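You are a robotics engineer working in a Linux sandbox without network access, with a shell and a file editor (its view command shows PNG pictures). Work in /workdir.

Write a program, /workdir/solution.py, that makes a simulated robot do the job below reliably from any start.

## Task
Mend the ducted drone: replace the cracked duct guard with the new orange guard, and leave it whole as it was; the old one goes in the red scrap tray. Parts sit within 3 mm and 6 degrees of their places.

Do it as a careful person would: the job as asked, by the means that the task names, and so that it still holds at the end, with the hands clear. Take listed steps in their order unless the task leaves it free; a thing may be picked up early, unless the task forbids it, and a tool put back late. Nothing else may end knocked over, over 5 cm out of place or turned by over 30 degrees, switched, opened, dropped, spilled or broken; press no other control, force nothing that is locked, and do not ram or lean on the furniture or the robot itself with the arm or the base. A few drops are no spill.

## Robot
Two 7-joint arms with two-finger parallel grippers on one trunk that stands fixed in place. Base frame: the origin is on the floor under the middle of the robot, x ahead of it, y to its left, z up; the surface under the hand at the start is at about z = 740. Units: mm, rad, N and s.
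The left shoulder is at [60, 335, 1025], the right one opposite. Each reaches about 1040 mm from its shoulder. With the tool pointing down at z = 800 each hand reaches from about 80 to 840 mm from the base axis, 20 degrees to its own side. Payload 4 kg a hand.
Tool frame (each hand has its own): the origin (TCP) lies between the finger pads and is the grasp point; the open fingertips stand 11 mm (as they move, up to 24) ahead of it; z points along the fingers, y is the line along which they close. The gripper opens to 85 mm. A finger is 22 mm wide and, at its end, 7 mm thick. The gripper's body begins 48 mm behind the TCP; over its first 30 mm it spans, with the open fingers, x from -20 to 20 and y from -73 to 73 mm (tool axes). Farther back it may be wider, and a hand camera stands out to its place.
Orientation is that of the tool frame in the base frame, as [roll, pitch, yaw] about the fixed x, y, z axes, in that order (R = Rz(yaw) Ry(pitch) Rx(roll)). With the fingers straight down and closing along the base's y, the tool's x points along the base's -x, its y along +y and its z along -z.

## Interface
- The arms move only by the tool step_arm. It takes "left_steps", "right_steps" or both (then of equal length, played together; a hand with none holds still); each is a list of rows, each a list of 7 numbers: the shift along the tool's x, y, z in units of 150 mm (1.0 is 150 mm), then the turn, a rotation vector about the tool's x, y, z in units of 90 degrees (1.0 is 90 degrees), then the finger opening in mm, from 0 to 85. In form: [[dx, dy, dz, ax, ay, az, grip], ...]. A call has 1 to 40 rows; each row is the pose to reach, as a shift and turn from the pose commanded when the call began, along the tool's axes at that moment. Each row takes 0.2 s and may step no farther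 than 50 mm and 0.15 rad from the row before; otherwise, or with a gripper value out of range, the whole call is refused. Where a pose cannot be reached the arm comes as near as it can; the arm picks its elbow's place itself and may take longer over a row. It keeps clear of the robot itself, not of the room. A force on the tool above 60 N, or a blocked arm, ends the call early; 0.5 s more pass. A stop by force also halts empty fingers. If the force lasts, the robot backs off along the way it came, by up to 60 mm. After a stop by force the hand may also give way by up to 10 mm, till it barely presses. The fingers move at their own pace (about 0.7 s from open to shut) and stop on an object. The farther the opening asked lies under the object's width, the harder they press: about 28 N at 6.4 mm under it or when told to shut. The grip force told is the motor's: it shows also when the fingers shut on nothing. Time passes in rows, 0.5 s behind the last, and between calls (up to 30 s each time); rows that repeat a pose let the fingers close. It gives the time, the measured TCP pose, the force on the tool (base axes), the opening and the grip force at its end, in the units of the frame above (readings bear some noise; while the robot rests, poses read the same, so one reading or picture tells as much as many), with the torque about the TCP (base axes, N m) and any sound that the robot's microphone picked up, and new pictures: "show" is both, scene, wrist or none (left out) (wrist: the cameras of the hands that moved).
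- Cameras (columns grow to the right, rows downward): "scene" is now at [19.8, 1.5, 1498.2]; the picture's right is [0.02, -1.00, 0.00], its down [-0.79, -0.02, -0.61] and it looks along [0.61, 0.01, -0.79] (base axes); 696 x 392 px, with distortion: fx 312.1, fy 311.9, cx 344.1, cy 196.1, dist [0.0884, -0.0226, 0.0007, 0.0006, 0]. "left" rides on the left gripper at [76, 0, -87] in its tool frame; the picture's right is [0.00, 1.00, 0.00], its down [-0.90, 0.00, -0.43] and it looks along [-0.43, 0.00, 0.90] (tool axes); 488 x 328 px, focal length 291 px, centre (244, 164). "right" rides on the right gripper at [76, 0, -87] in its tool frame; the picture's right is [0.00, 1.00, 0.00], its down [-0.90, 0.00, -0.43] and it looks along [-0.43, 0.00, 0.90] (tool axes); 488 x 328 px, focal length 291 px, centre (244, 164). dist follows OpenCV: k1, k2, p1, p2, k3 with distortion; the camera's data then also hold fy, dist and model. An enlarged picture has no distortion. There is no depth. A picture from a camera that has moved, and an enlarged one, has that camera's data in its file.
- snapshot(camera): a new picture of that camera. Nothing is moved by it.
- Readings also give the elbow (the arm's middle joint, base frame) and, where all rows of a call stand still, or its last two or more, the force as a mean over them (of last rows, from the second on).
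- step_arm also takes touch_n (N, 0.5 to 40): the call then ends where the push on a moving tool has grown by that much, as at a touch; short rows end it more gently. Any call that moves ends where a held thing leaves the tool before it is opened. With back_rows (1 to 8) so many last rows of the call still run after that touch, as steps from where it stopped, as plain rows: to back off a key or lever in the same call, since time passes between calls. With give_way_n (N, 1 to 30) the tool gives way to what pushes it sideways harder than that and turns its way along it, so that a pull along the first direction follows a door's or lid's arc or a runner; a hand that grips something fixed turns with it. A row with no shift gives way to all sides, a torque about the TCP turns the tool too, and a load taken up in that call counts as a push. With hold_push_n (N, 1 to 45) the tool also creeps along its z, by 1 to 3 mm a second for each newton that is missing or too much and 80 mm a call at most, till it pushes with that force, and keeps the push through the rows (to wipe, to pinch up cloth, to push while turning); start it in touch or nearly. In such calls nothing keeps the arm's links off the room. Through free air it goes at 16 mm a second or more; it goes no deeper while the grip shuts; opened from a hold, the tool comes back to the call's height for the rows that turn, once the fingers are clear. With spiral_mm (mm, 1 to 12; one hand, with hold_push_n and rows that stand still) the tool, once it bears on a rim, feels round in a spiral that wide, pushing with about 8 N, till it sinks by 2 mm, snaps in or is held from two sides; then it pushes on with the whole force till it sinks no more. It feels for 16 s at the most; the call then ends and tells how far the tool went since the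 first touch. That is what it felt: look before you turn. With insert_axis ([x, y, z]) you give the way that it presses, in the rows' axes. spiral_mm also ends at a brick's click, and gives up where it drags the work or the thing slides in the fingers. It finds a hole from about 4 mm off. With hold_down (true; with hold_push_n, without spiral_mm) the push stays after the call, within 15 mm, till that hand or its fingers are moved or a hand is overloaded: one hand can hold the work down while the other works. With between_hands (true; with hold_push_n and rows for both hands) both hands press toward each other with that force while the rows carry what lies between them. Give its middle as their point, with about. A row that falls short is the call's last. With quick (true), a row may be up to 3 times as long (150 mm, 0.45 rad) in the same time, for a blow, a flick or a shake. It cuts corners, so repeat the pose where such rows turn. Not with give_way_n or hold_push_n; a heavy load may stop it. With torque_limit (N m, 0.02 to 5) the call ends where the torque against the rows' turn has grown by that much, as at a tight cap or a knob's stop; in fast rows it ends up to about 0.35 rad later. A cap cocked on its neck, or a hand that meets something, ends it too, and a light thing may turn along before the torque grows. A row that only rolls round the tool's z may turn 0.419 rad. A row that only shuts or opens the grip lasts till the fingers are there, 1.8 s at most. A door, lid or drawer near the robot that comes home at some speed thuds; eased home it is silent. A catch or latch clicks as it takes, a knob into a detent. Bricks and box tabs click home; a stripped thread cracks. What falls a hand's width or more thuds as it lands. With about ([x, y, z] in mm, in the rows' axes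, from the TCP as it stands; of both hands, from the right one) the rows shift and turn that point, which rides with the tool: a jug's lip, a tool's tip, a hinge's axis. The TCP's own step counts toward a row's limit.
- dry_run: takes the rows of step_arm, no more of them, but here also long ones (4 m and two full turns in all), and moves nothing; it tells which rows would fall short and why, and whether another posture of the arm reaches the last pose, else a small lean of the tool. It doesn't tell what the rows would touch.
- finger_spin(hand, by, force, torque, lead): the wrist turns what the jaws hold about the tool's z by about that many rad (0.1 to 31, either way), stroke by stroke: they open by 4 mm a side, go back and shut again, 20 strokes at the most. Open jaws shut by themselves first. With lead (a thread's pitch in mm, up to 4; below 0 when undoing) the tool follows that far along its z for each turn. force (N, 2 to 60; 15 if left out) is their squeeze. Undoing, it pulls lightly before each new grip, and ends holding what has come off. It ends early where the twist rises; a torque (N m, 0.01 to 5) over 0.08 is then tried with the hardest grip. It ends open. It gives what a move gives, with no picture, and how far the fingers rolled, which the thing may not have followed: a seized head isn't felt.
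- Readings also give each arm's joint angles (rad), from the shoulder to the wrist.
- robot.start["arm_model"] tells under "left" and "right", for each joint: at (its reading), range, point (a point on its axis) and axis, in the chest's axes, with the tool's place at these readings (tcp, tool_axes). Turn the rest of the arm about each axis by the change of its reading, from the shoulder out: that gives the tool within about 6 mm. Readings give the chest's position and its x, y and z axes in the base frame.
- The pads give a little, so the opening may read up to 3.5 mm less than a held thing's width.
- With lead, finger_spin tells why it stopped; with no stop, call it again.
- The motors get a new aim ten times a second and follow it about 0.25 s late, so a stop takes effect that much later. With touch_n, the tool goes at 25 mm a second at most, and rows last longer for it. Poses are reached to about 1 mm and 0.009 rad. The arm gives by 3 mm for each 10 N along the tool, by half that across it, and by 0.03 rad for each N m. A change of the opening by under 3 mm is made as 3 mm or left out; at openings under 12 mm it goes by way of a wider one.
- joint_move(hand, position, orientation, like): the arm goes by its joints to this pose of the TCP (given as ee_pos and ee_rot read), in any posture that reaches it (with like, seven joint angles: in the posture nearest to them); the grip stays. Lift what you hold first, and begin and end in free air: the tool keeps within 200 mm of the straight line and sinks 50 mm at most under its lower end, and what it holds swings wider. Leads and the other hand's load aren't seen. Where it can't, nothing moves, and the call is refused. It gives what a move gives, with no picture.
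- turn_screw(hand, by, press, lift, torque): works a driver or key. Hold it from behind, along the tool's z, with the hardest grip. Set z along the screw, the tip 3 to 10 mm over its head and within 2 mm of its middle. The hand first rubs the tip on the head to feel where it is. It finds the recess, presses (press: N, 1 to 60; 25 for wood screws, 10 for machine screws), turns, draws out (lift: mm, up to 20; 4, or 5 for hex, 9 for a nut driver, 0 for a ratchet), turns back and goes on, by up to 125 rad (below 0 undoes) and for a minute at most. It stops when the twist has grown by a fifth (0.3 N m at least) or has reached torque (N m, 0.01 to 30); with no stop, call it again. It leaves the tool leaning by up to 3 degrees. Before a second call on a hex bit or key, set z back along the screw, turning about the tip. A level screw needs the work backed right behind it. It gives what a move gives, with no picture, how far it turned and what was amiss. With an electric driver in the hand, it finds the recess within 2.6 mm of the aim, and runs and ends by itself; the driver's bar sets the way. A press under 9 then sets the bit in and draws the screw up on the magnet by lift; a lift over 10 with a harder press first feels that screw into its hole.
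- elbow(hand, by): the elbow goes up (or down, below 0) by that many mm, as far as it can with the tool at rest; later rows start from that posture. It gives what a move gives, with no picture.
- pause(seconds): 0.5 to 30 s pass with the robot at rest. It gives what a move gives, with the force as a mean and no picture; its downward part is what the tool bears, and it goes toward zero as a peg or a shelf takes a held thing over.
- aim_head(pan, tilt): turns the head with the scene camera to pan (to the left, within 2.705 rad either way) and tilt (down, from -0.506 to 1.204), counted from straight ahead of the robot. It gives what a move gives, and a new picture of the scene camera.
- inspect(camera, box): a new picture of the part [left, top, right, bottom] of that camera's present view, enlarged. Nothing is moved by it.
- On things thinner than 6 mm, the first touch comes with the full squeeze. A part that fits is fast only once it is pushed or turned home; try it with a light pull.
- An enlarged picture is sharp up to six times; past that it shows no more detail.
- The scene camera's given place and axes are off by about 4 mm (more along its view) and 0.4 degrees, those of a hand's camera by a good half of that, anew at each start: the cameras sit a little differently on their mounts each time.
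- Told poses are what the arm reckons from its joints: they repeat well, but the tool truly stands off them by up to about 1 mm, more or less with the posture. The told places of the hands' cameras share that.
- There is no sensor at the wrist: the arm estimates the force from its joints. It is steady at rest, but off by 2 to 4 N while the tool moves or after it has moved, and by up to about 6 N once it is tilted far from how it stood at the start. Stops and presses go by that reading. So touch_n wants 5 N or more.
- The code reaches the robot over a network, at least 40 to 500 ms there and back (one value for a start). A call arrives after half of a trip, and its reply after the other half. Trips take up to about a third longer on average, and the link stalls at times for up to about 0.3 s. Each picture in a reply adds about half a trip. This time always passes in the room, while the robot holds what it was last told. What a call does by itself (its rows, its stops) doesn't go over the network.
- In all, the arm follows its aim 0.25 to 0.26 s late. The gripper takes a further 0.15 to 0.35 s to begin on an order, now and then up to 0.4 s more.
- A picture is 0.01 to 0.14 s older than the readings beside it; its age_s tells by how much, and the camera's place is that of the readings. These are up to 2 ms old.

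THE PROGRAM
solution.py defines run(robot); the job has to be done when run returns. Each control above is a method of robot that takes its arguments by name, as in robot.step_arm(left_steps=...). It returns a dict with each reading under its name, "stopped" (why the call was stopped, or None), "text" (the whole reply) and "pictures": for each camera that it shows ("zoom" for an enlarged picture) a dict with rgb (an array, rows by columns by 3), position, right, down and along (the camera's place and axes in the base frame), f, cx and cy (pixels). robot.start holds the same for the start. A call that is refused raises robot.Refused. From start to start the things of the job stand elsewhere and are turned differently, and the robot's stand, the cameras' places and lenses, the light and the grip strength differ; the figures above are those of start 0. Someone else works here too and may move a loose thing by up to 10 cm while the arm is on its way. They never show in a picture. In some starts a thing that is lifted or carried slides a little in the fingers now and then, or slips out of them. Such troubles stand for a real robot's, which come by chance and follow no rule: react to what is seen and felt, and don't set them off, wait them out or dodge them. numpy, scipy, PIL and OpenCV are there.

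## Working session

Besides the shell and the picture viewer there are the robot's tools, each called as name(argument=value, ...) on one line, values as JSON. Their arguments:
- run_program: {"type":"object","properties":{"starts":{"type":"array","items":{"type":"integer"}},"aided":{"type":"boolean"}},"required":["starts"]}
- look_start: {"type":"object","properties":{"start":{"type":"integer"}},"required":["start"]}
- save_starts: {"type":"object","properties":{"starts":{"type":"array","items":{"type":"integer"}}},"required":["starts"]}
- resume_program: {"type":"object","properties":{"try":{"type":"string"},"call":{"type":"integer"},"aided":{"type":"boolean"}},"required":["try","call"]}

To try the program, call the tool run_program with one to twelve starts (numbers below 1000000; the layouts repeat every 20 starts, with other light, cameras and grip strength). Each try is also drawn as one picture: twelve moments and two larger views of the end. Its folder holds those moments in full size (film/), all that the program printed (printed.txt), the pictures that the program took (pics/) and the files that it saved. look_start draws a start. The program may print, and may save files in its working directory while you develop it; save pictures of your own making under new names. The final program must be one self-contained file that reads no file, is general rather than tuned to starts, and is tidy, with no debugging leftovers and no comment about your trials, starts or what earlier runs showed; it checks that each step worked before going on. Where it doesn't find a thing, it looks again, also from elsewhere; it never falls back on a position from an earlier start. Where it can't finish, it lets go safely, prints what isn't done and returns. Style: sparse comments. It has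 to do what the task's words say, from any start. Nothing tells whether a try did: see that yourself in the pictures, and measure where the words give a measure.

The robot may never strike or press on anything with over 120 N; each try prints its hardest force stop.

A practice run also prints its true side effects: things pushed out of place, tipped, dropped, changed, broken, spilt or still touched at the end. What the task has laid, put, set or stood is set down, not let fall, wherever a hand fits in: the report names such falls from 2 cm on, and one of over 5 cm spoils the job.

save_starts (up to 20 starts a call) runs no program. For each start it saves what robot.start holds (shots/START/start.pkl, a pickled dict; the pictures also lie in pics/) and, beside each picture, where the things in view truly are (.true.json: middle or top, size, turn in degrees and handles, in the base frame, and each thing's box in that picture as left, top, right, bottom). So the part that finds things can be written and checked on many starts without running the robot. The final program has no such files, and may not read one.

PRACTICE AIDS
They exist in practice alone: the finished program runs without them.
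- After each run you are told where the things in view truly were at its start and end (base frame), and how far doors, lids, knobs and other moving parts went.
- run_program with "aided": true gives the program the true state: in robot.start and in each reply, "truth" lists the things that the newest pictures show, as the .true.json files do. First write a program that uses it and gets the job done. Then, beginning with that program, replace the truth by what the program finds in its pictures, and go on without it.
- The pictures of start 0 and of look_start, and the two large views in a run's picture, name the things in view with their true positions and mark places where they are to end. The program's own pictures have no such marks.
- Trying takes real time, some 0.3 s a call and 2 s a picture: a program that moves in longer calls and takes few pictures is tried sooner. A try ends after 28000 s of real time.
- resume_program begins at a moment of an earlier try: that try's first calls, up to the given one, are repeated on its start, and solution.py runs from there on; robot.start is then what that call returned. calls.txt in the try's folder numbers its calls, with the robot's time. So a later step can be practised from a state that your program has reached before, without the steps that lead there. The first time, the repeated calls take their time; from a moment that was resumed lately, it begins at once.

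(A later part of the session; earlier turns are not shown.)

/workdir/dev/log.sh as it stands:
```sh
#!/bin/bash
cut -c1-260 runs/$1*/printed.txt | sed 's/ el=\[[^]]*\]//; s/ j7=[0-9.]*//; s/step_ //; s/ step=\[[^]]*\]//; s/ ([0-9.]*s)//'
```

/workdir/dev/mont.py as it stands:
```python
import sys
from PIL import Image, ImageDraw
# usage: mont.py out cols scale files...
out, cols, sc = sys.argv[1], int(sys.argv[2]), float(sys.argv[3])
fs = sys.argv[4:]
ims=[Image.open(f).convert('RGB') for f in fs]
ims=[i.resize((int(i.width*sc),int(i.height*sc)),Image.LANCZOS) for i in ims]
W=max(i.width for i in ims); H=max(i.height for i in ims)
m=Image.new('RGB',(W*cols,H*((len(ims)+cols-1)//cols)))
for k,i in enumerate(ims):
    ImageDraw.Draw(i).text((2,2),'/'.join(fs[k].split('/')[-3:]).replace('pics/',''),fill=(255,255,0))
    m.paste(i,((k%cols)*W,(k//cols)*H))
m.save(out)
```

run_program(starts=[1,2,3,10,15,16], aided=true)

```text
start 1: the program ran to its end; ended at 348 s after 219 calls; force stops 0; side effects: none; picture: runs/014_start1/film.png
truly, at the start (base frame, mm): orange guard middle [495.0, 288.0, 760.0], turned 154.0 degrees; green propeller middle [615.0, -62.0, 803.0], turned -90.0 degrees; white propeller middle [615.0, 28.0, 803.0], turned -90.0 degrees; green propeller middle [525.0, 28.0, 803.0], turned -90.0 degrees; white propeller middle [525.0, -62.0, 803.0], turned -90.0 degrees; blue camera canopy middle [570.0, -10.0, 815.0], turned -90.0 degrees; cracked duct guard middle [570.0, -10.0, 793.0], turned -90.0 degrees; red scrap tray top [575.0, -260.0, 752.0], turned -90.0 degrees; red scrap tray middle [575.0, -260.0, 759.0], turned -90.0 degrees; ducted drone middle [570.0, -10.0, 778.0], turned -90.0 degrees; beige repair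 board middle [605.0, -10.0, 744.0], turned -90.0 degrees
truly, at the end (base frame, mm): orange guard middle [571.0, -10.0, 793.0], turned 90.0 degrees; green propeller middle [616.0, -61.0, 803.0], turned -90.0 degrees; white propeller middle [615.0, 29.0, 803.0], turned -90.0 degrees; green propeller middle [525.0, 29.0, 803.0], turned -90.0 degrees; white propeller middle [525.0, -61.0, 803.0], turned -90.0 degrees; blue camera canopy middle [570.0, -9.0, 815.0], turned -90.0 degrees; cracked duct guard middle [578.0, -259.0, 764.0], turned -89.0 degrees; red scrap tray top [575.0, -260.0, 752.0], turned -90.0 degrees; red scrap tray middle [575.0, -260.0, 759.0], turned -90.0 degrees; green swab tube middle [425.0, 705.0, 780.0], turned -90.0 degrees
1293.0] j7=2.162 
#203 t=319.5 step_ r rows=3 p=[525.2, -55.3, 839.7] F=[0.6, -0.3, -1.1] op=25.7 gf=0.1 el=[376.0, -286.0, 1299.0] j7=2.173 
== pick right canopy
#204 t=322.2 step_ r rows=10 p=[395.8, -43.7, 808.0] F=[0.2, 0.0, 0.2] op=50.5 gf=0.0 el=[336.0, -262.0, 1335.0] j7=1.874 
   m66 @205 canopy+0 q=0.76 [396.38, -43.76, 738.57, 0.37, 0.4] step=[0.13, -0.23, -0.2, 0.39, -0.09, -0.1] TRUE [396.0, -43.0] z=740.0 yaw=-90.0 tilt=0 (0.2s)
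#206 t=323.9 step_ r rows=2 p=[396.5, -43.2, 792.9] F=[0.0, -0.7, 0.1] op=50.5 gf=0.0 el=[343.0, -255.0, 1327.0] j7=1.857 
#207 t=325.8 step_ r rows=6 p=[396.4, -44.1, 771.3] F=[0.2, 0.7, -0.5] op=50.5 gf=0.0 el=[352.0, -246.0, 1316.0] j7=1.827 
#208 t=326.7 step_ r rows=1 p=[396.4, -44.1, 771.4] F=[0.3, 0.7, -0.4] op=50.5 gf=0.1 el=[352.0, -247.0, 1316.0] j7=1.827 
#209 t=329.0 step_ r rows=6 p=[396.4, -44.2, 771.5] F=[0.4, 0.5, -0.8] op=30.1 gf=33.0 el=[352.0, -249.0, 1317.0] j7=1.829 
== fit right canopy
#210 t=332.7 step_ r rows=15 p=[570.5, -10.1, 851.3] F=[1.3, 0.1, -0.9] op=30.1 gf=32.9 el=[397.0, -252.0, 1265.0] j7=2.227 
   m67 @212 canopy+0 q=0.73 [570.11, -9.65, 818.95, 1.28, 0.69] step=[0.17, 0.14, -0.57, 0.51, 0.72, -0.97] TRUE [570.0, -9.0] z=820.0 yaw=-89.0 tilt=0 (0.1s)
   m68 @212 drone+5 q=0.65 [570.91, -10.32, 780.07, 0.2, 0.06] step=[0.5, -0.11, -0.53, 0.06, -0.02, 0.08] TRUE [570.0, -10.0] z=748.0 yaw=-90.0 tilt=0 (0.4s)
   m69 @212 drone+0 q=0.60 [570.57, -9.99, 780.11, 0.12, 0.07] step=[-0.34, 0.34, 0.04, -0.01, -0.03, -0.08] TRUE [570.0, -10.0] z=748.0 yaw=-90.0 tilt=0 (0.2s)
#213 t=335.1 step_ r rows=1 p=[570.7, -10.4, 841.0] F=[0.7, 0.5, -0.7] op=30.1 gf=33.3 el=[398.0, -251.0, 1263.0] j7=2.199 
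#214 t=337.0 step_ r rows=6 p=[570.7, -10.5, 835.3] F=[0.6, 0.3, -0.5] op=30.1 gf=32.9 el=[399.0, -250.0, 1261.0] j7=2.197 
   m70 @215 canopy+0 q=0.77 [570.72, -10.46, 802.49, 0.11, 0.34] step=[-0.13, -0.45, 0.45, -0.14, 0.24, 0.25] TRUE [570.0, -10.0] z=804.0 yaw=-90.0 tilt=1 (0.1s)
#216 t=339.6 step_ r rows=7 p=[571.4, -10.1, 832.7] F=[-5.3, -4.8, 19.9] op=30.1 gf=33.2 el=[400.0, -250.0, 1259.0] j7=2.196  heard: snap
== let_go right
#217 t=342.8 step_ r rows=5 p=[571.4, -10.1, 832.8] F=[0.6, 0.2, -1.2] op=49.9 gf=0.1 el=[400.0, -250.0, 1259.0] j7=2.196 
#218 t=344.3 step_ r rows=4 p=[570.3, -11.1, 855.1] F=[0.3, -1.7, -2.3] op=49.9 gf=0.1 el=[394.0, -252.0, 1269.0] j7=2.208 
#219 t=347.8 step_ r rows=14 p=[400.1, -380.7, 997.5] F=[1.5, -0.8, -1.5] op=49.9 gf=0.1 el=[113.0, -421.0, 1432.0] j7=3.032

start 2: the program ran to its end; ended at 278 s after 194 calls; force stops 0; side effects: d prop2 is still touched; picture: runs/014_start2/film.png
truly, at the start (base frame, mm): orange guard middle [590.0, 238.0, 760.0], turned 159.0 degrees; green propeller middle [715.0, -112.0, 803.0], turned -90.0 degrees; white propeller middle [715.0, -22.0, 803.0], turned -90.0 degrees; green propeller middle [625.0, -22.0, 803.0], turned -90.0 degrees; white propeller middle [625.0, -112.0, 803.0], turned -90.0 degrees; blue camera canopy middle [670.0, -60.0, 815.0], turned -90.0 degrees; cracked duct guard middle [670.0, -60.0, 793.0], turned -90.0 degrees; red scrap tray top [675.0, -310.0, 752.0], turned -90.0 degrees; ducted drone middle [670.0, -60.0, 778.0], turned -90.0 degrees; red scrap tray middle [675.0, -310.0, 759.0], turned -90.0 degrees; beige repair board middle [705.0, -60.0, 744.0], turned -90.0 degrees
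truly, at the end (base frame, mm): orange guard middle [670.0, -60.0, 793.0], turned -180.0 degrees; green propeller middle [715.0, -112.0, 803.0], turned -90.0 degrees; white propeller middle [715.0, -22.0, 803.0], turned -91.0 degrees; green propeller middle [628.0, -21.0, 838.0], turned -71.0 degrees; white propeller middle [492.0, -173.0, 748.0], turned -90.0 degrees; blue camera canopy middle [491.0, -97.0, 754.0], turned -89.0 degrees; cracked duct guard middle [677.0, -309.0, 764.0], turned -90.0 degrees; red scrap tray top [675.0, -310.0, 752.0], turned -90.0 degrees; ducted drone middle [670.0, -60.0, 778.0], turned -90.0 degrees; beige repair board middle [705.0, -60.0, 744.0], turned -90.0 degrees; red scrap tray middle [675.0, -310.0, 759.0], turned -90.0 degrees; drone leaflet middle [986.0, -12.0, 873.0], turned -93.0 degrees; green swab tube middle [525.0, 655.0, 780.0], turned -90.0 degrees; blue spray bottle middle [525.0, 720.0, 787.0], turned -90.0 degrees
it : the green propeller is no longer well held
Once more, as the green propeller is no longer well held
#182 t=268.2 step_ r rows=4 p=[624.5, -14.8, 860.4] F=[-0.3, 0.4, -0.5] op=11.9 gf=33.4 el=[410.0, -237.0, 1238.0] j7=2.351 
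== fit right green propeller
#183 t=269.0 step_ r rows=1 p=[625.0, -14.3, 845.4] F=[0.2, 0.1, -0.7] op=11.9 gf=33.0 el=[414.0, -236.0, 1233.0] j7=2.344 
   m64 @185 green propeller+0 q=0.00 [625.16, -13.89, 812.81, 29.91, 0.2] step=[0.0, 0.0, 0.0, 0.0, 0.0, 0.0] TRUE [627.0, -21.0] z=815.0 yaw=-71.0 tilt=1 (0.1s)
   m65 @185 green propeller+0 q=0.39 [632.84, -14.25, 806.31, 40.45, 9.51] step=[-5.7, -0.55, 6.71, 0.65, -9.36, -10.22] TRUE [627.0, -21.0] z=815.0 yaw=-71.0 tilt=1 (0.5s)
!! Trouble in fit : the green propeller is no longer well held
Once more, as the green propeller is no longer well held
#186 t=271.2 step_ r rows=4 p=[625.5, -14.3, 860.5] F=[0.4, -0.7, -0.3] op=11.9 gf=32.6 el=[411.0, -236.0, 1238.0] j7=2.354 
== fit right green propeller
#187 t=272.2 step_ r rows=2 p=[625.2, -14.4, 845.0] F=[-0.5, -1.3, 0.4] op=11.9 gf=32.2 el=[414.0, -236.0, 1232.0] j7=2.346 
   m66 @189 green propeller+0 q=0.00 [625.29, -13.99, 812.41, 29.91, 0.14] step=[0.0, 0.0, 0.0, 0.0, 0.0, 0.0] TRUE [627.0, -22.0] z=814.0 yaw=-71.0 tilt=0 (0.1s)
   m67 @189 green propeller+0 q=0.36 [635.49, -13.83, 804.54, 37.03, 15.45] step=[-6.93, -0.27, 8.35, -0.46, -15.41, -6.16] TRUE [627.0, -22.0] z=814.0 yaw=-71.0 tilt=0 (0.6s)
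!! Trouble in fit : the green propeller is no longer well held
Once more, as the green propeller is no longer well held
#190 t=274.6 step_ r rows=4 p=[624.5, -14.6, 860.2] F=[0.6, -0.7, -0.3] op=11.9 gf=33.2 el=[410.0, -236.0, 1238.0] j7=2.353 
== fit right green propeller
#191 t=275.4 step_ r rows=1 p=[625.1, -14.6, 845.3] F=[-0.8, 0.2, 1.1] op=11.9 gf=32.8 el=[414.0, -236.0, 1233.0] j7=2.346 
   m68 @193 green propeller+0 q=0.00 [625.26, -14.23, 812.71, 29.91, 0.15] step=[0.0, 0.0, 0.0, 0.0, 0.0, 0.0] TRUE [627.0, -22.0] z=814.0 yaw=-71.0 tilt=0 (0.1s)
   m69 @193 green propeller+0 q=0.36 [632.58, -14.52, 804.94, 41.64, 5.87] step=[-6.15, -0.6, 7.88, -0.46, -5.74, -11.57] TRUE [627.0, -22.0] z=814.0 yaw=-71.0 tilt=0 (0.7s)
!! Trouble in fit : the green propeller is no longer well held
Once more, as the green propeller is no longer well held
#194 t=277.7 step_ r rows=4 p=[625.5, -13.7, 860.9] F=[-0.4, 0.1, -1.5] op=11.9 gf=32.7 el=[411.0, -234.0, 1237.0] j7=2.356 
Not done: the green propeller could not be brought to its place

start 3: the program ran to its end; ended at 358 s after 227 calls; force stops 0; side effects: none; picture: runs/014_start3/film.png
truly, at the start (base frame, mm): orange guard middle [465.0, 342.0, 760.0], turned -153.0 degrees; green propeller middle [615.0, 38.0, 803.0], turned -90.0 degrees; white propeller middle [615.0, 128.0, 803.0], turned -90.0 degrees; green propeller middle [525.0, 128.0, 803.0], turned -90.0 degrees; white propeller middle [525.0, 38.0, 803.0], turned -90.0 degrees; blue camera canopy middle [570.0, 90.0, 815.0], turned -90.0 degrees; cracked duct guard middle [570.0, 90.0, 793.0], turned -90.0 degrees; red scrap tray top [575.0, -160.0, 752.0], turned -90.0 degrees; red scrap tray middle [575.0, -160.0, 759.0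], turned -90.0 degrees; ducted drone middle [570.0, 90.0, 778.0], turned -90.0 degrees; beige repair board middle [605.0, 90.0, 744.0], turned -90.0 degrees
truly, at the end (base frame, mm): orange guard middle [571.0, 90.0, 793.0], turned -180.0 degrees; green propeller middle [615.0, 38.0, 803.0], turned -90.0 degrees; white propeller middle [615.0, 128.0, 803.0], turned -90.0 degrees; green propeller middle [525.0, 128.0, 803.0], turned -90.0 degrees; white propeller middle [525.0, 38.0, 803.0], turned -90.0 degrees; blue camera canopy middle [570.0, 90.0, 815.0], turned -89.0 degrees; cracked duct guard middle [578.0, -159.0, 764.0], turned -90.0 degrees; red scrap tray top [575.0, -160.0, 752.0], turned -90.0 degrees; red scrap tray middle [575.0, -160.0, 759.0], turned -90.0 degrees; ducted drone middle [570.0, 90.0, 778.0], turned -90.0 degrees; beige repair board middle [605.0, 90.0, 744.0], turned -90.0 degrees
26.5 gf=0.0 el=[379.0, 289.0, 1297.0] j7=2.157 
== pick left canopy
#211 t=331.7 step_ l rows=10 p=[385.9, 117.4, 808.1] F=[-0.4, -0.3, 0.2] op=50.4 gf=0.0 el=[321.0, 313.0, 1355.0] j7=1.918 
   m66 @212 canopy+0 q=0.80 [386.54, 117.17, 738.7, 0.54, 0.34] step=[0.35, 0.16, 0.33, -0.27, -0.2, -0.06] TRUE [386.0, 116.0] z=740.0 yaw=-89.0 tilt=0 (0.2s)
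#213 t=333.2 step_ l rows=1 p=[386.3, 116.9, 792.7] F=[-0.5, -0.6, 0.7] op=50.4 gf=0.0 el=[329.0, 306.0, 1347.0] j7=1.89 
#214 t=335.1 step_ l rows=6 p=[386.9, 117.2, 772.5] F=[-0.2, -0.4, -0.6] op=50.4 gf=0.1 el=[340.0, 296.0, 1337.0] j7=1.852 
#215 t=336.0 step_ l rows=1 p=[386.7, 117.4, 772.3] F=[-0.3, -0.1, -0.5] op=50.4 gf=0.1 el=[340.0, 295.0, 1337.0] j7=1.85 
#216 t=338.5 step_ l rows=6 p=[386.8, 117.6, 772.4] F=[0.1, 0.1, -0.8] op=30.1 gf=44.0 el=[340.0, 294.0, 1337.0] j7=1.848 
== fit left canopy
#217 t=342.2 step_ l rows=15 p=[570.1, 91.4, 852.4] F=[-0.2, -0.1, 0.4] op=30.1 gf=44.6 el=[388.0, 310.0, 1287.0] j7=2.26 
   m67 @219 canopy+0 q=0.74 [569.16, 91.64, 818.58, 0.78, 1.38] step=[0.29, 0.26, 0.12, -0.75, 1.08, 0.28] TRUE [570.0, 91.0] z=820.0 yaw=-89.0 tilt=0 (0.1s)
   m68 @219 drone+5 q=0.66 [570.18, 90.63, 780.0, 0.12, 0.1] step=[0.56, -0.62, -0.53, 0.1, 0.02, -0.09] TRUE [570.0, 90.0] z=748.0 yaw=-90.0 tilt=0 (0.4s)
   m69 @219 drone+0 q=0.61 [569.57, 90.75, 779.79, 0.1, 0.15] step=[-0.61, 0.12, -0.22, 0.04, 0.02, -0.02] TRUE [570.0, 90.0] z=748.0 yaw=-90.0 tilt=0 (0.2s)
#220 t=344.5 step_ l rows=1 p=[569.4, 91.0, 842.4] F=[-0.7, 0.5, 0.0] op=30.1 gf=43.2 el=[388.0, 311.0, 1287.0] j7=2.241 
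#221 t=345.4 step_ l rows=1 p=[569.6, 91.0, 842.3] F=[-0.8, 0.5, 0.1] op=30.1 gf=43.7 el=[388.0, 314.0, 1288.0] j7=2.244 
#222 t=347.5 step_ l rows=7 p=[569.9, 91.0, 836.6] F=[-0.2, -0.1, 0.2] op=30.1 gf=43.9 el=[390.0, 313.0, 1285.0] j7=2.241 
   m70 @223 canopy+0 q=0.82 [569.49, 90.94, 803.51, 1.7, 1.16] step=[0.08, 0.55, -0.73, 1.05, -0.13, -0.94] TRUE [570.0, 90.0] z=804.0 yaw=-89.0 tilt=1 (0.1s)
#224 t=350.1 step_ l rows=7 p=[570.4, 90.9, 833.5] F=[-6.1, 4.0, 21.7] op=30.1 gf=43.6 el=[392.0, 311.0, 1282.0] j7=2.241  heard: snap
== let_go left
#225 t=353.0 step_ l rows=5 p=[570.6, 90.7, 833.6] F=[-0.8, 0.0, 0.6] op=49.7 gf=0.0 el=[393.0, 309.0, 1281.0] j7=2.243 
#226 t=354.5 step_ l rows=4 p=[569.6, 91.3, 857.1] F=[-0.8, 0.5, -0.6] op=49.7 gf=0.2 el=[383.0, 315.0, 1294.0] j7=2.253 
#227 t=357.6 step_ l rows=12 p=[400.2, 379.4, 1000.7] F=[0.1, 0.7, 0.1] op=49.7 gf=0.0 el=[112.0, 425.0, 1432.0] j7=3.009

start 10: the program ran to its end; ended at 316 s after 226 calls; force stops 0; side effects: none; picture: runs/014_start10/film.png
truly, at the start (base frame, mm): orange guard middle [624.0, 266.0, 760.0], turned 77.0 degrees; green propeller middle [715.0, 38.0, 803.0], turned -90.0 degrees; white propeller middle [715.0, 128.0, 803.0], turned -90.0 degrees; green propeller middle [625.0, 128.0, 803.0], turned -90.0 degrees; white propeller middle [625.0, 38.0, 803.0], turned -90.0 degrees; blue camera canopy middle [670.0, 90.0, 815.0], turned -90.0 degrees; cracked duct guard middle [670.0, 90.0, 793.0], turned -90.0 degrees; red scrap tray top [675.0, -160.0, 752.0], turned -90.0 degrees; red scrap tray middle [675.0, -160.0, 759.0], turned -90.0 degrees; ducted drone middle [670.0, 90.0, 778.0], turned -90.0 degrees; beige repair board middle [705.0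, 90.0, 744.0], turned -90.0 degrees
truly, at the end (base frame, mm): orange guard middle [671.0, 89.0, 793.0], turned 90.0 degrees; green propeller middle [716.0, 38.0, 803.0], turned -90.0 degrees; white propeller middle [716.0, 128.0, 803.0], turned -90.0 degrees; green propeller middle [626.0, 128.0, 803.0], turned -90.0 degrees; white propeller middle [626.0, 38.0, 803.0], turned -90.0 degrees; blue camera canopy middle [671.0, 89.0, 815.0], turned -89.0 degrees; cracked duct guard middle [673.0, -159.0, 764.0], turned -90.0 degrees; red scrap tray top [675.0, -160.0, 752.0], turned -90.0 degrees; red scrap tray middle [675.0, -160.0, 759.0], turned -90.0 degrees
-0.2] op=26.4 gf=0.0 el=[417.0, 261.0, 1236.0] j7=2.365 
#210 t=290.4 step_ l rows=3 p=[626.2, 45.0, 839.8] F=[1.0, 0.1, -0.7] op=26.4 gf=0.0 el=[414.0, 261.0, 1241.0] j7=2.372 
== pick left canopy
#211 t=293.0 step_ l rows=10 p=[486.3, 121.5, 809.1] F=[0.1, 0.4, 0.6] op=50.4 gf=0.0 el=[358.0, 321.0, 1322.0] j7=2.166 
   m68 @212 canopy+0 q=0.80 [486.26, 121.42, 739.06, 0.94, 0.25] step=[-0.37, 0.16, -0.23, -0.22, 0.11, 0.02] TRUE [487.0, 121.0] z=740.0 yaw=-89.0 tilt=0 (0.2s)
#213 t=294.2 step_ l rows=2 p=[486.2, 121.1, 793.6] F=[2.2, 0.2, -0.4] op=50.4 gf=0.0 el=[363.0, 317.0, 1316.0] j7=2.14 
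#214 t=295.9 step_ l rows=6 p=[485.7, 122.4, 772.7] F=[1.6, 0.8, 1.4] op=50.4 gf=0.1 el=[373.0, 311.0, 1306.0] j7=2.117 
#215 t=296.7 step_ l rows=1 p=[485.8, 121.2, 772.8] F=[1.5, 0.6, 0.5] op=50.4 gf=0.0 el=[372.0, 310.0, 1306.0] j7=2.108 
#216 t=299.0 step_ l rows=6 p=[485.8, 121.2, 772.8] F=[1.4, 0.6, 0.8] op=30.0 gf=43.8 el=[372.0, 310.0, 1306.0] j7=2.108 
== fit left canopy
#217 t=302.6 step_ l rows=15 p=[669.8, 90.4, 853.1] F=[-0.3, 0.7, -1.2] op=30.0 gf=43.9 el=[426.0, 278.0, 1227.0] j7=2.48 
   m69 @219 canopy+0 q=0.78 [670.69, 90.01, 819.57, 1.24, 1.22] step=[-0.62, -0.88, -0.21, -1.03, 0.8, -0.3] TRUE [671.0, 90.0] z=820.0 yaw=-88.0 tilt=0 (0.1s)
   m70 @219 drone+5 q=0.62 [670.79, 89.61, 781.2, 0.03, 0.19] step=[0.79, -0.3, -0.15, 0.12, 0.15, -0.06] TRUE [671.0, 90.0] z=748.0 yaw=-90.0 tilt=0 (0.4s)
   m71 @219 drone+0 q=0.58 [670.13, 89.61, 780.92, 0.04, 0.16] step=[-0.67, -0.0, -0.27, -0.04, -0.01, 0.01] TRUE [671.0, 90.0] z=748.0 yaw=-90.0 tilt=0 (0.2s)
#220 t=304.5 step_ l rows=1 p=[668.9, 90.6, 842.9] F=[1.0, 1.4, 0.3] op=30.0 gf=43.5 el=[425.0, 284.0, 1228.0] j7=2.475 
#221 t=306.3 step_ l rows=6 p=[669.1, 90.5, 836.4] F=[1.2, 0.9, 0.0] op=30.0 gf=43.2 el=[427.0, 284.0, 1226.0] j7=2.473 
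   m72 @222 canopy+0 q=0.89 [670.13, 89.68, 803.2, 0.65, 0.36] step=[0.22, 0.05, -0.31, 0.12, 0.12, 0.12] TRUE [670.0, 90.0] z=803.0 yaw=-89.0 tilt=1 (0.1s)
#223 t=308.5 step_ l rows=7 p=[669.1, 90.0, 834.6] F=[-5.2, 3.0, 20.9] op=30.0 gf=43.7 el=[428.0, 281.0, 1224.0] j7=2.47  heard: snap
== let_go left
#224 t=311.4 step_ l rows=5 p=[669.3, 89.8, 834.6] F=[1.5, 0.4, -0.3] op=49.7 gf=0.0 el=[428.0, 279.0, 1223.0] j7=2.471 
#225 t=312.8 step_ l rows=4 p=[668.9, 91.1, 855.9] F=[1.0, 2.0, -1.0] op=49.7 gf=0.0 el=[422.0, 284.0, 1234.0] j7=2.482 
#226 t=316.3 step_ l rows=14 p=[398.9, 379.1, 999.1] F=[1.2, -0.8, -0.3] op=49.7 gf=0.1 el=[112.0, 416.0, 1434.0] j7=3.033

start 15: the program ran to its end; ended at 71 s after 34 calls; force stops 0; side effects: none; picture: runs/014_start15/film.png
truly, at the start (base frame, mm): orange guard middle [603.0, 81.0, 760.0], turned -158.0 degrees; green propeller middle [665.0, -162.0, 803.0], turned -90.0 degrees; white propeller middle [665.0, -72.0, 803.0], turned -90.0 degrees; green propeller middle [575.0, -72.0, 803.0], turned -90.0 degrees; white propeller middle [575.0, -162.0, 803.0], turned -90.0 degrees; blue camera canopy middle [620.0, -110.0, 815.0], turned -90.0 degrees; cracked duct guard middle [620.0, -110.0, 793.0], turned -90.0 degrees; red scrap tray top [625.0, -360.0, 752.0], turned -90.0 degrees; red scrap tray middle [625.0, -360.0, 759.0], turned -90.0 degrees; ducted drone middle [620.0, -110.0, 778.0], turned -90.0 degrees; beige repair board middle [655.0, -110.0, 744.0], turned -90.0 degrees
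truly, at the end (base frame, mm): orange guard middle [603.0, 81.0, 760.0], turned -158.0 degrees; green propeller middle [665.0, -162.0, 803.0], turned -90.0 degrees; white propeller middle [665.0, -72.0, 803.0], turned -90.0 degrees; green propeller middle [575.0, -72.0, 803.0], turned -90.0 degrees; white propeller middle [575.0, -162.0, 803.0], turned -90.0 degrees; blue camera canopy middle [620.0, -110.0, 815.0], turned -90.0 degrees; cracked duct guard middle [620.0, -110.0, 793.0], turned -90.0 degrees; red scrap tray top [625.0, -360.0, 752.0], turned -90.0 degrees; green swab tube middle [475.0, 605.0, 780.0], turned -90.0 degrees; red scrap tray middle [625.0, -360.0, 759.0], turned -90.0 degrees; blue spray bottle middle [475.0, 670.0, 787.0], turned -90.0 degrees; ducted drone middle [620.0, -110.0, 778.0], turned -90.0 degrees
91, -115.3, 784.51, -0.25, 0.12] step=[0.21, -0.04, 3.51, -0.02, -0.12, -0.01] TRUE [620.0, -110.0] z=748.0 yaw=-90.0 tilt=0 (1.6s)
#19 t=38.1 step_ r rows=9 p=[617.0, -116.1, 905.8] F=[-0.7, 0.5, 0.9] op=85.3 gf=0.0 el=[387.0, -317.0, 1290.0] j7=2.445 
   m9 @20 drone+1 q=0.43 [620.12, -108.51, 779.98, 0.2, 0.34] step=[3.18, 6.8, -1.02, 0.24, -0.25, 0.45] TRUE [620.0, -110.0] z=748.0 yaw=-90.0 tilt=0 (0.3s)
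#21 t=41.7 step_ r rows=9 p=[399.8, -379.3, 999.9] F=[1.5, 1.2, 1.6] op=85.3 gf=0.0 el=[112.0, -413.0, 1434.0] j7=3.047 
== search drone
   m10 @22 drone+1 q=0.51 [616.73, -115.26, 784.61, -0.25, 0.1] step=[-0.18, 0.04, 3.61, 0.0, -0.1, 0.0] TRUE [620.0, -110.0] z=748.0 yaw=-90.0 tilt=0 (1.6s)
#23 t=47.3 step_ r rows=9 p=[617.0, -115.9, 905.9] F=[-0.4, 1.9, 0.2] op=85.3 gf=0.0 el=[387.0, -317.0, 1289.0] j7=2.44 
   m11 @24 drone+1 q=0.44 [620.11, -108.5, 780.12, 0.2, 0.24] step=[3.35, 6.78, -0.88, 0.16, -0.17, 0.45] TRUE [620.0, -110.0] z=748.0 yaw=-90.0 tilt=0 (0.2s)
#25 t=51.7 step_ r rows=9 p=[400.5, -379.6, 1000.0] F=[-0.5, 2.3, 0.7] op=85.3 gf=0.1 el=[114.0, -417.0, 1433.0] j7=3.033 
== search drone
   m12 @26 drone+1 q=0.51 [616.85, -115.3, 784.52, -0.23, 0.1] step=[0.12, -0.04, 3.52, 0.01, -0.1, 0.01] TRUE [620.0, -110.0] z=748.0 yaw=-90.0 tilt=0 (1.5s)
#27 t=56.6 step_ r rows=9 p=[616.7, -114.4, 904.5] F=[-0.7, -0.8, 2.6] op=85.3 gf=0.0 el=[389.0, -316.0, 1287.0] j7=2.435 
   m13 @28 drone+1 q=0.44 [619.94, -108.33, 780.18, 0.19, 0.4] step=[3.07, 6.98, -0.82, 0.3, -0.27, 0.43] TRUE [620.0, -110.0] z=748.0 yaw=-90.0 tilt=0 (0.4s)
#29 t=60.2 step_ r rows=9 p=[399.5, -379.9, 1000.1] F=[0.4, 0.3, 0.7] op=85.3 gf=0.0 el=[112.0, -417.0, 1433.0] j7=3.033 
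== search drone
   m14 @30 drone+1 q=0.52 [616.82, -115.29, 784.51, -0.25, 0.1] step=[-0.02, 0.01, 3.51, -0.02, -0.1, -0.02] TRUE [620.0, -110.0] z=748.0 yaw=-90.0 tilt=0 (1.5s)
#31 t=65.8 step_ r rows=9 p=[616.8, -116.9, 906.4] F=[-0.6, 2.3, -0.3] op=85.3 gf=0.0 el=[388.0, -319.0, 1289.0] j7=2.435 
   m15 @32 drone+1 q=0.43 [620.29, -108.46, 780.0, 0.2, 0.3] step=[3.44, 6.84, -1.0, 0.19, -0.24, 0.45] TRUE [620.0, -110.0] z=748.0 yaw=-90.0 tilt=0 (0.2s)
#33 t=70.0 step_ r rows=9 p=[400.4, -379.4, 1000.5] F=[-1.6, 2.7, 1.0] op=85.3 gf=0.0 el=[114.0, -420.0, 1432.0] j7=3.021 
== search drone
   m16 @34 drone+1 q=0.51 [616.92, -115.34, 784.45, -0.25, 0.11] step=[0.1, -0.05, 3.45, -0.01, -0.11, 0.0] TRUE [620.0, -110.0] z=748.0 yaw=-90.0 tilt=0 (1.4s)
Not done: the drone cannot be made out from close by

start 16: the program ran to its end; ended at 333 s after 225 calls; force stops 0; side effects: none; picture: runs/014_start16/film.png
truly, at the start (base frame, mm): orange guard middle [577.0, 307.0, 760.0], turned 101.0 degrees; green propeller middle [715.0, -12.0, 803.0], turned -90.0 degrees; white propeller middle [715.0, 78.0, 803.0], turned -90.0 degrees; green propeller middle [625.0, 78.0, 803.0], turned -90.0 degrees; white propeller middle [625.0, -12.0, 803.0], turned -90.0 degrees; blue camera canopy middle [670.0, 40.0, 815.0], turned -90.0 degrees; cracked duct guard middle [670.0, 40.0, 793.0], turned -90.0 degrees; red scrap tray top [675.0, -210.0, 752.0], turned -90.0 degrees; ducted drone middle [670.0, 40.0, 778.0], turned -90.0 degrees; beige repair board middle [705.0, 40.0, 744.0], turned -90.0 degrees; red scrap tray middle [675.0, -210.0, 759.0], turned -90.0 degrees
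truly, at the end (base frame, mm): orange guard middle [671.0, 40.0, 793.0], turned 90.0 degrees; green propeller middle [716.0, -11.0, 803.0], turned -90.0 degrees; white propeller middle [715.0, 79.0, 803.0], turned -90.0 degrees; green propeller middle [625.0, 78.0, 803.0], turned -90.0 degrees; white propeller middle [625.0, -12.0, 803.0], turned -90.0 degrees; blue camera canopy middle [670.0, 40.0, 815.0], turned -90.0 degrees; cracked duct guard middle [678.0, -211.0, 764.0], turned -90.0 degrees; red scrap tray top [675.0, -210.0, 752.0], turned -90.0 degrees; red scrap tray middle [675.0, -210.0, 759.0], turned -90.0 degrees
59.7, 806.8] F=[1.9, -0.5, 1.6] op=50.4 gf=0.1 el=[365.0, 276.0, 1310.0] j7=2.108 
   m67 @209 canopy+0 q=0.81 [487.05, 60.32, 738.98, 0.1, 0.2] step=[0.08, 0.22, 0.09, -0.18, -0.1, 0.04] TRUE [487.0, 60.0] z=740.0 yaw=-90.0 tilt=0 (0.2s)
#210 t=307.8 step_ l rows=1 p=[487.3, 59.8, 792.8] F=[1.8, 0.3, 0.6] op=50.4 gf=0.1 el=[371.0, 272.0, 1303.0] j7=2.096 
#211 t=309.6 step_ l rows=6 p=[487.7, 59.8, 771.9] F=[1.6, 0.5, -0.2] op=50.4 gf=0.0 el=[379.0, 267.0, 1292.0] j7=2.079 
#212 t=310.4 step_ l rows=1 p=[487.9, 59.9, 772.2] F=[1.4, 0.5, -0.3] op=50.4 gf=0.1 el=[379.0, 267.0, 1292.0] j7=2.079 
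#213 t=311.2 step_ l rows=1 p=[486.7, 60.0, 772.4] F=[1.7, 0.3, -0.5] op=50.4 gf=0.0 el=[378.0, 267.0, 1293.0] j7=2.077 
#214 t=312.0 step_ l rows=1 p=[486.8, 60.0, 772.5] F=[1.8, 0.3, -0.5] op=50.4 gf=0.0 el=[378.0, 267.0, 1293.0] j7=2.077 
#215 t=314.4 step_ l rows=6 p=[486.8, 60.0, 772.4] F=[1.6, 0.4, -0.6] op=30.0 gf=33.3 el=[378.0, 267.0, 1293.0] j7=2.077 
== fit left canopy
#216 t=318.0 step_ l rows=15 p=[669.0, 40.4, 853.9] F=[0.5, 0.6, -0.4] op=30.0 gf=32.7 el=[426.0, 236.0, 1210.0] j7=2.466 
   m68 @218 canopy+0 q=0.82 [669.3, 40.09, 821.12, 0.86, 0.7] step=[-0.06, -0.85, -0.64, -0.61, 0.87, -0.24] TRUE [669.0, 40.0] z=822.0 yaw=-89.0 tilt=0 (0.1s)
   m69 @218 drone+5 q=0.67 [670.67, 40.13, 780.86, 0.43, 0.09] step=[0.86, -0.64, -0.44, -0.01, 0.09, 0.04] TRUE [670.0, 40.0] z=748.0 yaw=-90.0 tilt=0 (0.4s)
   m70 @218 drone+0 q=0.62 [670.15, 40.26, 780.7, 0.37, 0.1] step=[-0.52, 0.13, -0.16, 0.11, -0.06, -0.07] TRUE [670.0, 40.0] z=748.0 yaw=-90.0 tilt=0 (0.2s)
#219 t=320.2 step_ l rows=1 p=[669.6, 41.2, 842.6] F=[1.1, 0.3, -1.3] op=30.0 gf=32.8 el=[427.0, 241.0, 1210.0] j7=2.464 
#220 t=322.2 step_ l rows=7 p=[669.6, 40.6, 836.4] F=[2.1, 0.6, 0.3] op=30.0 gf=32.5 el=[429.0, 241.0, 1207.0] j7=2.463 
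   m71 @221 canopy+0 q=0.80 [670.07, 40.54, 803.64, 0.31, 0.11] step=[0.09, 0.58, -0.02, -0.15, -0.05, 0.03] TRUE [670.0, 41.0] z=804.0 yaw=-90.0 tilt=1 (0.1s)
#222 t=324.5 step_ l rows=7 p=[669.9, 40.3, 833.6] F=[-2.7, 3.4, 20.9] op=30.0 gf=32.9 el=[429.0, 241.0, 1206.0] j7=2.457  heard: snap
== let_go left
#223 t=327.4 step_ l rows=5 p=[670.1, 40.1, 833.7] F=[1.8, 0.1, 0.0] op=50.1 gf=0.1 el=[429.0, 239.0, 1205.0] j7=2.461 
#224 t=328.8 step_ l rows=4 p=[669.4, 40.6, 853.5] F=[2.1, 0.5, -1.1] op=50.1 gf=0.0 el=[425.0, 239.0, 1213.0] j7=2.47 
#225 t=332.5 step_ l rows=15 p=[398.8, 380.0, 998.3] F=[0.8, -0.3, 0.4] op=50.1 gf=0.0 el=[112.0, 410.0, 1435.0] j7=3.058
```

```bash
cd /workdir; dev/log.sh 014_start2 | grep -n -E "Trouble|Once|== " | head -60; dev/log.sh 014_start2 | sed -n '/== fit left orange/,$p' | tail -75 | head -50
```

```text
9:== search drone
11:== search scrap tray
13:== search orange guard
27:== pick right canopy
35:== pull_off right canopy
38:== park right canopy
41:== set_down right 
44:== let_go right
48:== pick right white propeller
58:== pull_off right white propeller
61:== park right white propeller
64:== set_down right 
67:== let_go right
71:== pick right green propeller
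82:== pull_off right green propeller
85:== park right green propeller
88:== set_down right 
91:== let_go right
95:== pick right green propeller
103:== pull_off right green propeller
106:== park right green propeller
109:== set_down right 
112:== let_go right
116:== pick right white propeller
124:== pull_off right white propeller
127:== park right white propeller
131:!! Trouble in park : the white propeller is no longer well held
132:Once more, as the white propeller is no longer well held
134:== park right white propeller
138:== set_down right 
141:== let_go right
145:== pick right cracked guard
153:== pull_off right cracked guard
156:== scrap right cracked guard
161:== set_down right 
164:== let_go right
169:== pick left orange guard
176:== fit left orange guard
186:== let_go left
190:== pick right white propeller
197:== fit right white propeller
206:== let_go right
209:== pick right green propeller
220:== fit right green propeller
230:== let_go right
233:== pick right green propeller
237:== search green propeller
245:== fit right green propeller
249:!! Trouble in fit : the green propeller is no longer well held
250:Once more, as the green propeller is no longer well held
252:== fit right green propeller
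256:!! Trouble in fit : the green propeller is no longer well held
257:Once more, as the green propeller is no longer well held
259:== fit right green propeller
263:!! Trouble in fit : the green propeller is no longer well held
264:Once more, as the green propeller is no longer well held
266:== fit right green propeller
270:!! Trouble in fit : the green propeller is no longer well held
271:Once more, as the green propeller is no longer well held
   m50 @142 white propeller+0 q=0.71 [715.13, -13.34, 812.21, 30.09, 1.8] TRUE [717.0, -21.0] z=812.0 yaw=-90.0 tilt=1
   m51 @142 drone+1 q=0.59 [668.88, -59.17, 779.54, 0.04, 0.47] TRUE [670.0, -60.0] z=748.0 yaw=-90.0 tilt=0
   m52 @142 drone+0 q=0.63 [668.89, -58.66, 779.87, -0.22, 0.42] TRUE [670.0, -60.0] z=748.0 yaw=-90.0 tilt=0
#143 t=211.2 r rows=1 p=[711.0, -13.2, 834.7] F=[0.0, -0.1, 0.5] op=11.9 gf=32.7 
#144 t=213.0 r rows=6 p=[711.3, -13.5, 829.7] F=[0.3, 0.0, 0.6] op=11.9 gf=32.7 
   m53 @145 white propeller+0 q=0.67 [714.27, -14.1, 797.0, 29.22, 0.59] TRUE [715.0, -22.0] z=796.0 yaw=-91.0 tilt=2
#146 t=215.2 r rows=7 p=[711.3, -13.6, 826.7] F=[-7.1, -4.2, 19.7] op=11.9 gf=32.9  heard: snap
== let_go right
#147 t=218.0 r rows=5 p=[711.2, -13.7, 826.7] F=[1.2, 0.4, 1.0] op=25.7 gf=0.1 
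#148 t=219.1 r rows=3 p=[710.9, -13.6, 836.6] F=[0.2, 0.3, 0.3] op=25.7 gf=0.1 
== pick right green propeller
#149 t=222.3 r rows=13 p=[490.2, 52.9, 797.1] F=[0.3, 0.2, 0.6] op=25.7 gf=0.0 
   m54 @150 green propeller+0 q=0.77 [491.4, 53.83, 738.72, 30.78, 0.08] TRUE [492.0, 47.0] z=740.0 yaw=-89.0 tilt=0
#151 t=223.3 r rows=1 p=[490.8, 53.3, 781.7] F=[-0.1, -0.9, -0.2] op=25.7 gf=0.0 
#152 t=224.5 r rows=3 p=[491.0, 53.3, 770.5] F=[1.3, 0.2, -0.3] op=25.7 gf=0.1 
#153 t=225.2 r rows=1 p=[491.3, 53.3, 771.0] F=[1.3, 0.0, -0.1] op=25.7 gf=0.1 
#154 t=226.0 r rows=1 p=[491.3, 53.3, 771.0] F=[1.6, 0.1, -0.2] op=25.7 gf=0.1 
#155 t=226.8 r rows=1 p=[491.3, 53.3, 771.0] F=[1.5, 0.1, -0.3] op=25.7 gf=0.0 
#156 t=227.5 r rows=1 p=[490.1, 54.2, 770.8] F=[1.7, 0.3, -0.5] op=25.7 gf=0.1 
#157 t=228.3 r rows=1 p=[490.3, 54.1, 770.9] F=[1.6, 0.4, -0.4] op=25.7 gf=0.1 
#158 t=230.4 r rows=6 p=[490.3, 54.1, 770.9] F=[1.7, 0.2, -0.4] op=11.9 gf=33.3 
== fit right green propeller
#159 t=234.6 r rows=18 p=[712.5, -103.6, 844.2] F=[0.3, 0.8, 0.9] op=11.9 gf=32.8 
   m55 @161 green propeller+0 q=0.66 [713.51, -103.47, 813.01, 30.93, 1.12] TRUE [714.0, -111.0] z=813.0 yaw=-89.0 tilt=0
   m56 @161 drone+2 q=0.64 [669.61, -59.26, 780.74, 0.04, 0.26] TRUE [670.0, -60.0] z=748.0 yaw=-90.0 tilt=0
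   m57 @161 drone+0 q=0.60 [669.76, -58.99, 780.67, -0.12, 0.32] TRUE [670.0, -60.0] z=748.0 yaw=-90.0 tilt=0
#162 t=236.2 r rows=1 p=[714.1, -103.5, 835.4] F=[-0.8, 0.4, 1.0] op=11.9 gf=33.1 
#163 t=236.9 r rows=1 p=[713.8, -103.7, 834.6] F=[-0.5, 0.5, 0.7] op=11.9 gf=32.9 
#164 t=238.9 r rows=7 p=[714.2, -103.8, 828.9] F=[-0.4, 0.7, 0.3] op=11.9 gf=32.7 
   m58 @165 green propeller+0 q=0.66 [713.9, -103.78, 798.09, 30.87, 0.39] TRUE [715.0, -112.0] z=798.0 yaw=-90.0 tilt=1
#166 t=241.1 r rows=7 p=[714.3, -103.9, 825.4] F=[-7.6, -2.6, 19.8] op=11.9 gf=32.8  heard: snap
== let_go right
#167 t=243.4 r rows=5 p=[714.3, -104.0, 825.4] F=[-0.4, 0.0, 0.9] op=26.5 gf=0.2 
#168 t=244.6 r rows=3 p=[714.3, -103.9, 836.4] F=[0.6, 0.1, -1.0] op=26.5 gf=0.2 
== pick right green propeller
#169 t=247.8 r rows=13 p=[491.3, -27.4, 795.8] F=[0.1, 0.0, -0.9] op=26.5 gf=0.0 
   m59 @170 green propeller+0 q=0.00 [491.69, -26.44, 738.4, 30.28, 0.0] TRUE [442.0, 28.0] z=740.0 yaw=-90.0 tilt=0
#171 t=251.6 r rows=14 p=[400.9, -381.0, 1000.7] F=[0.4, 1.5, -0.1] op=26.5 gf=0.0 
== search green propeller
   m60 @172 green propeller+0 q=0.70 [441.35, 27.84, 739.26, 29.95, 0.33] TRUE [442.0, 28.0] z=740.0 yaw=-90.0 tilt=0
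#173 t=256.6 r rows=16 p=[440.8, 27.3, 796.1] F=[0.6, 0.3, 0.3] op=26.5 gf=0.1 
   m61 @174 green propeller+0 q=0.83 [442.2, 35.04, 738.31, 29.34, 0.15] TRUE [442.0, 28.0] z=740.0 yaw=-90.0 tilt=0
#175 t=257.8 r rows=2 p=[442.2, 35.3, 781.7] F=[0.9, 0.2, 0.6] op=26.5 gf=0.1 
#176 t=259.0 r rows=3 p=[442.2, 34.7, 770.5] F=[0.0, -0.3, 1.0] op=26.5 gf=0.0 
#177 t=259.8 r rows=1 p=[442.2, 34.7, 770.9] F=[-0.2, -0.2, 1.2] op=26.5 gf=0.1 
#178 t=262.1 r rows=6 p=[442.2, 34.7, 770.9] F=[-0.1, -0.4, 1.1] op=11.9 gf=32.7 
== fit right green propeller
#179 t=265.9 r rows=15 p=[624.7, -14.5, 845.0] F=[-0.3, -0.5, 0.8] op=11.9 gf=33.0 
   m62 @181 green propeller+0 q=0.00 [624.79, -14.13, 812.41, 29.91, 0.09] TRUE [627.0, -22.0] z=814.0 yaw=-71.0 tilt=0
   m63 @181 green propeller+0 q=0.37 [632.9, -14.33, 804.52, 40.91, 7.07] TRUE [627.0, -22.0] z=814.0 yaw=-71.0 tilt=0
```

```bash
cd /workdir; for s in 1 3 10 16; do echo "--- $s"; dev/log.sh 014_start$s/ | grep -E "Trouble|Once|search|stopped|q=0\.[0-4]" | grep -v "propeller+0 q=0.[0-3]"; done; python dev/mont.py /tmp/m.png 2 1.3 runs/014_start15/m003.jpg runs/014_start15/m009.jpg runs/014_start15/pics/$(ls runs/014_start15/pics | grep zoom.png | sed -n 6p) runs/014_start2/m064.jpg
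```

```text
--- 1
--- 3
--- 10
--- 16cut: 'runs/014_start1/*/printed.txt': No such file or directory
cut: 'runs/014_start3/*/printed.txt': No such file or directory
cut: 'runs/014_start10/*/printed.txt': No such file or directory
cut: 'runs/014_start16/*/printed.txt': No such file or directory
```

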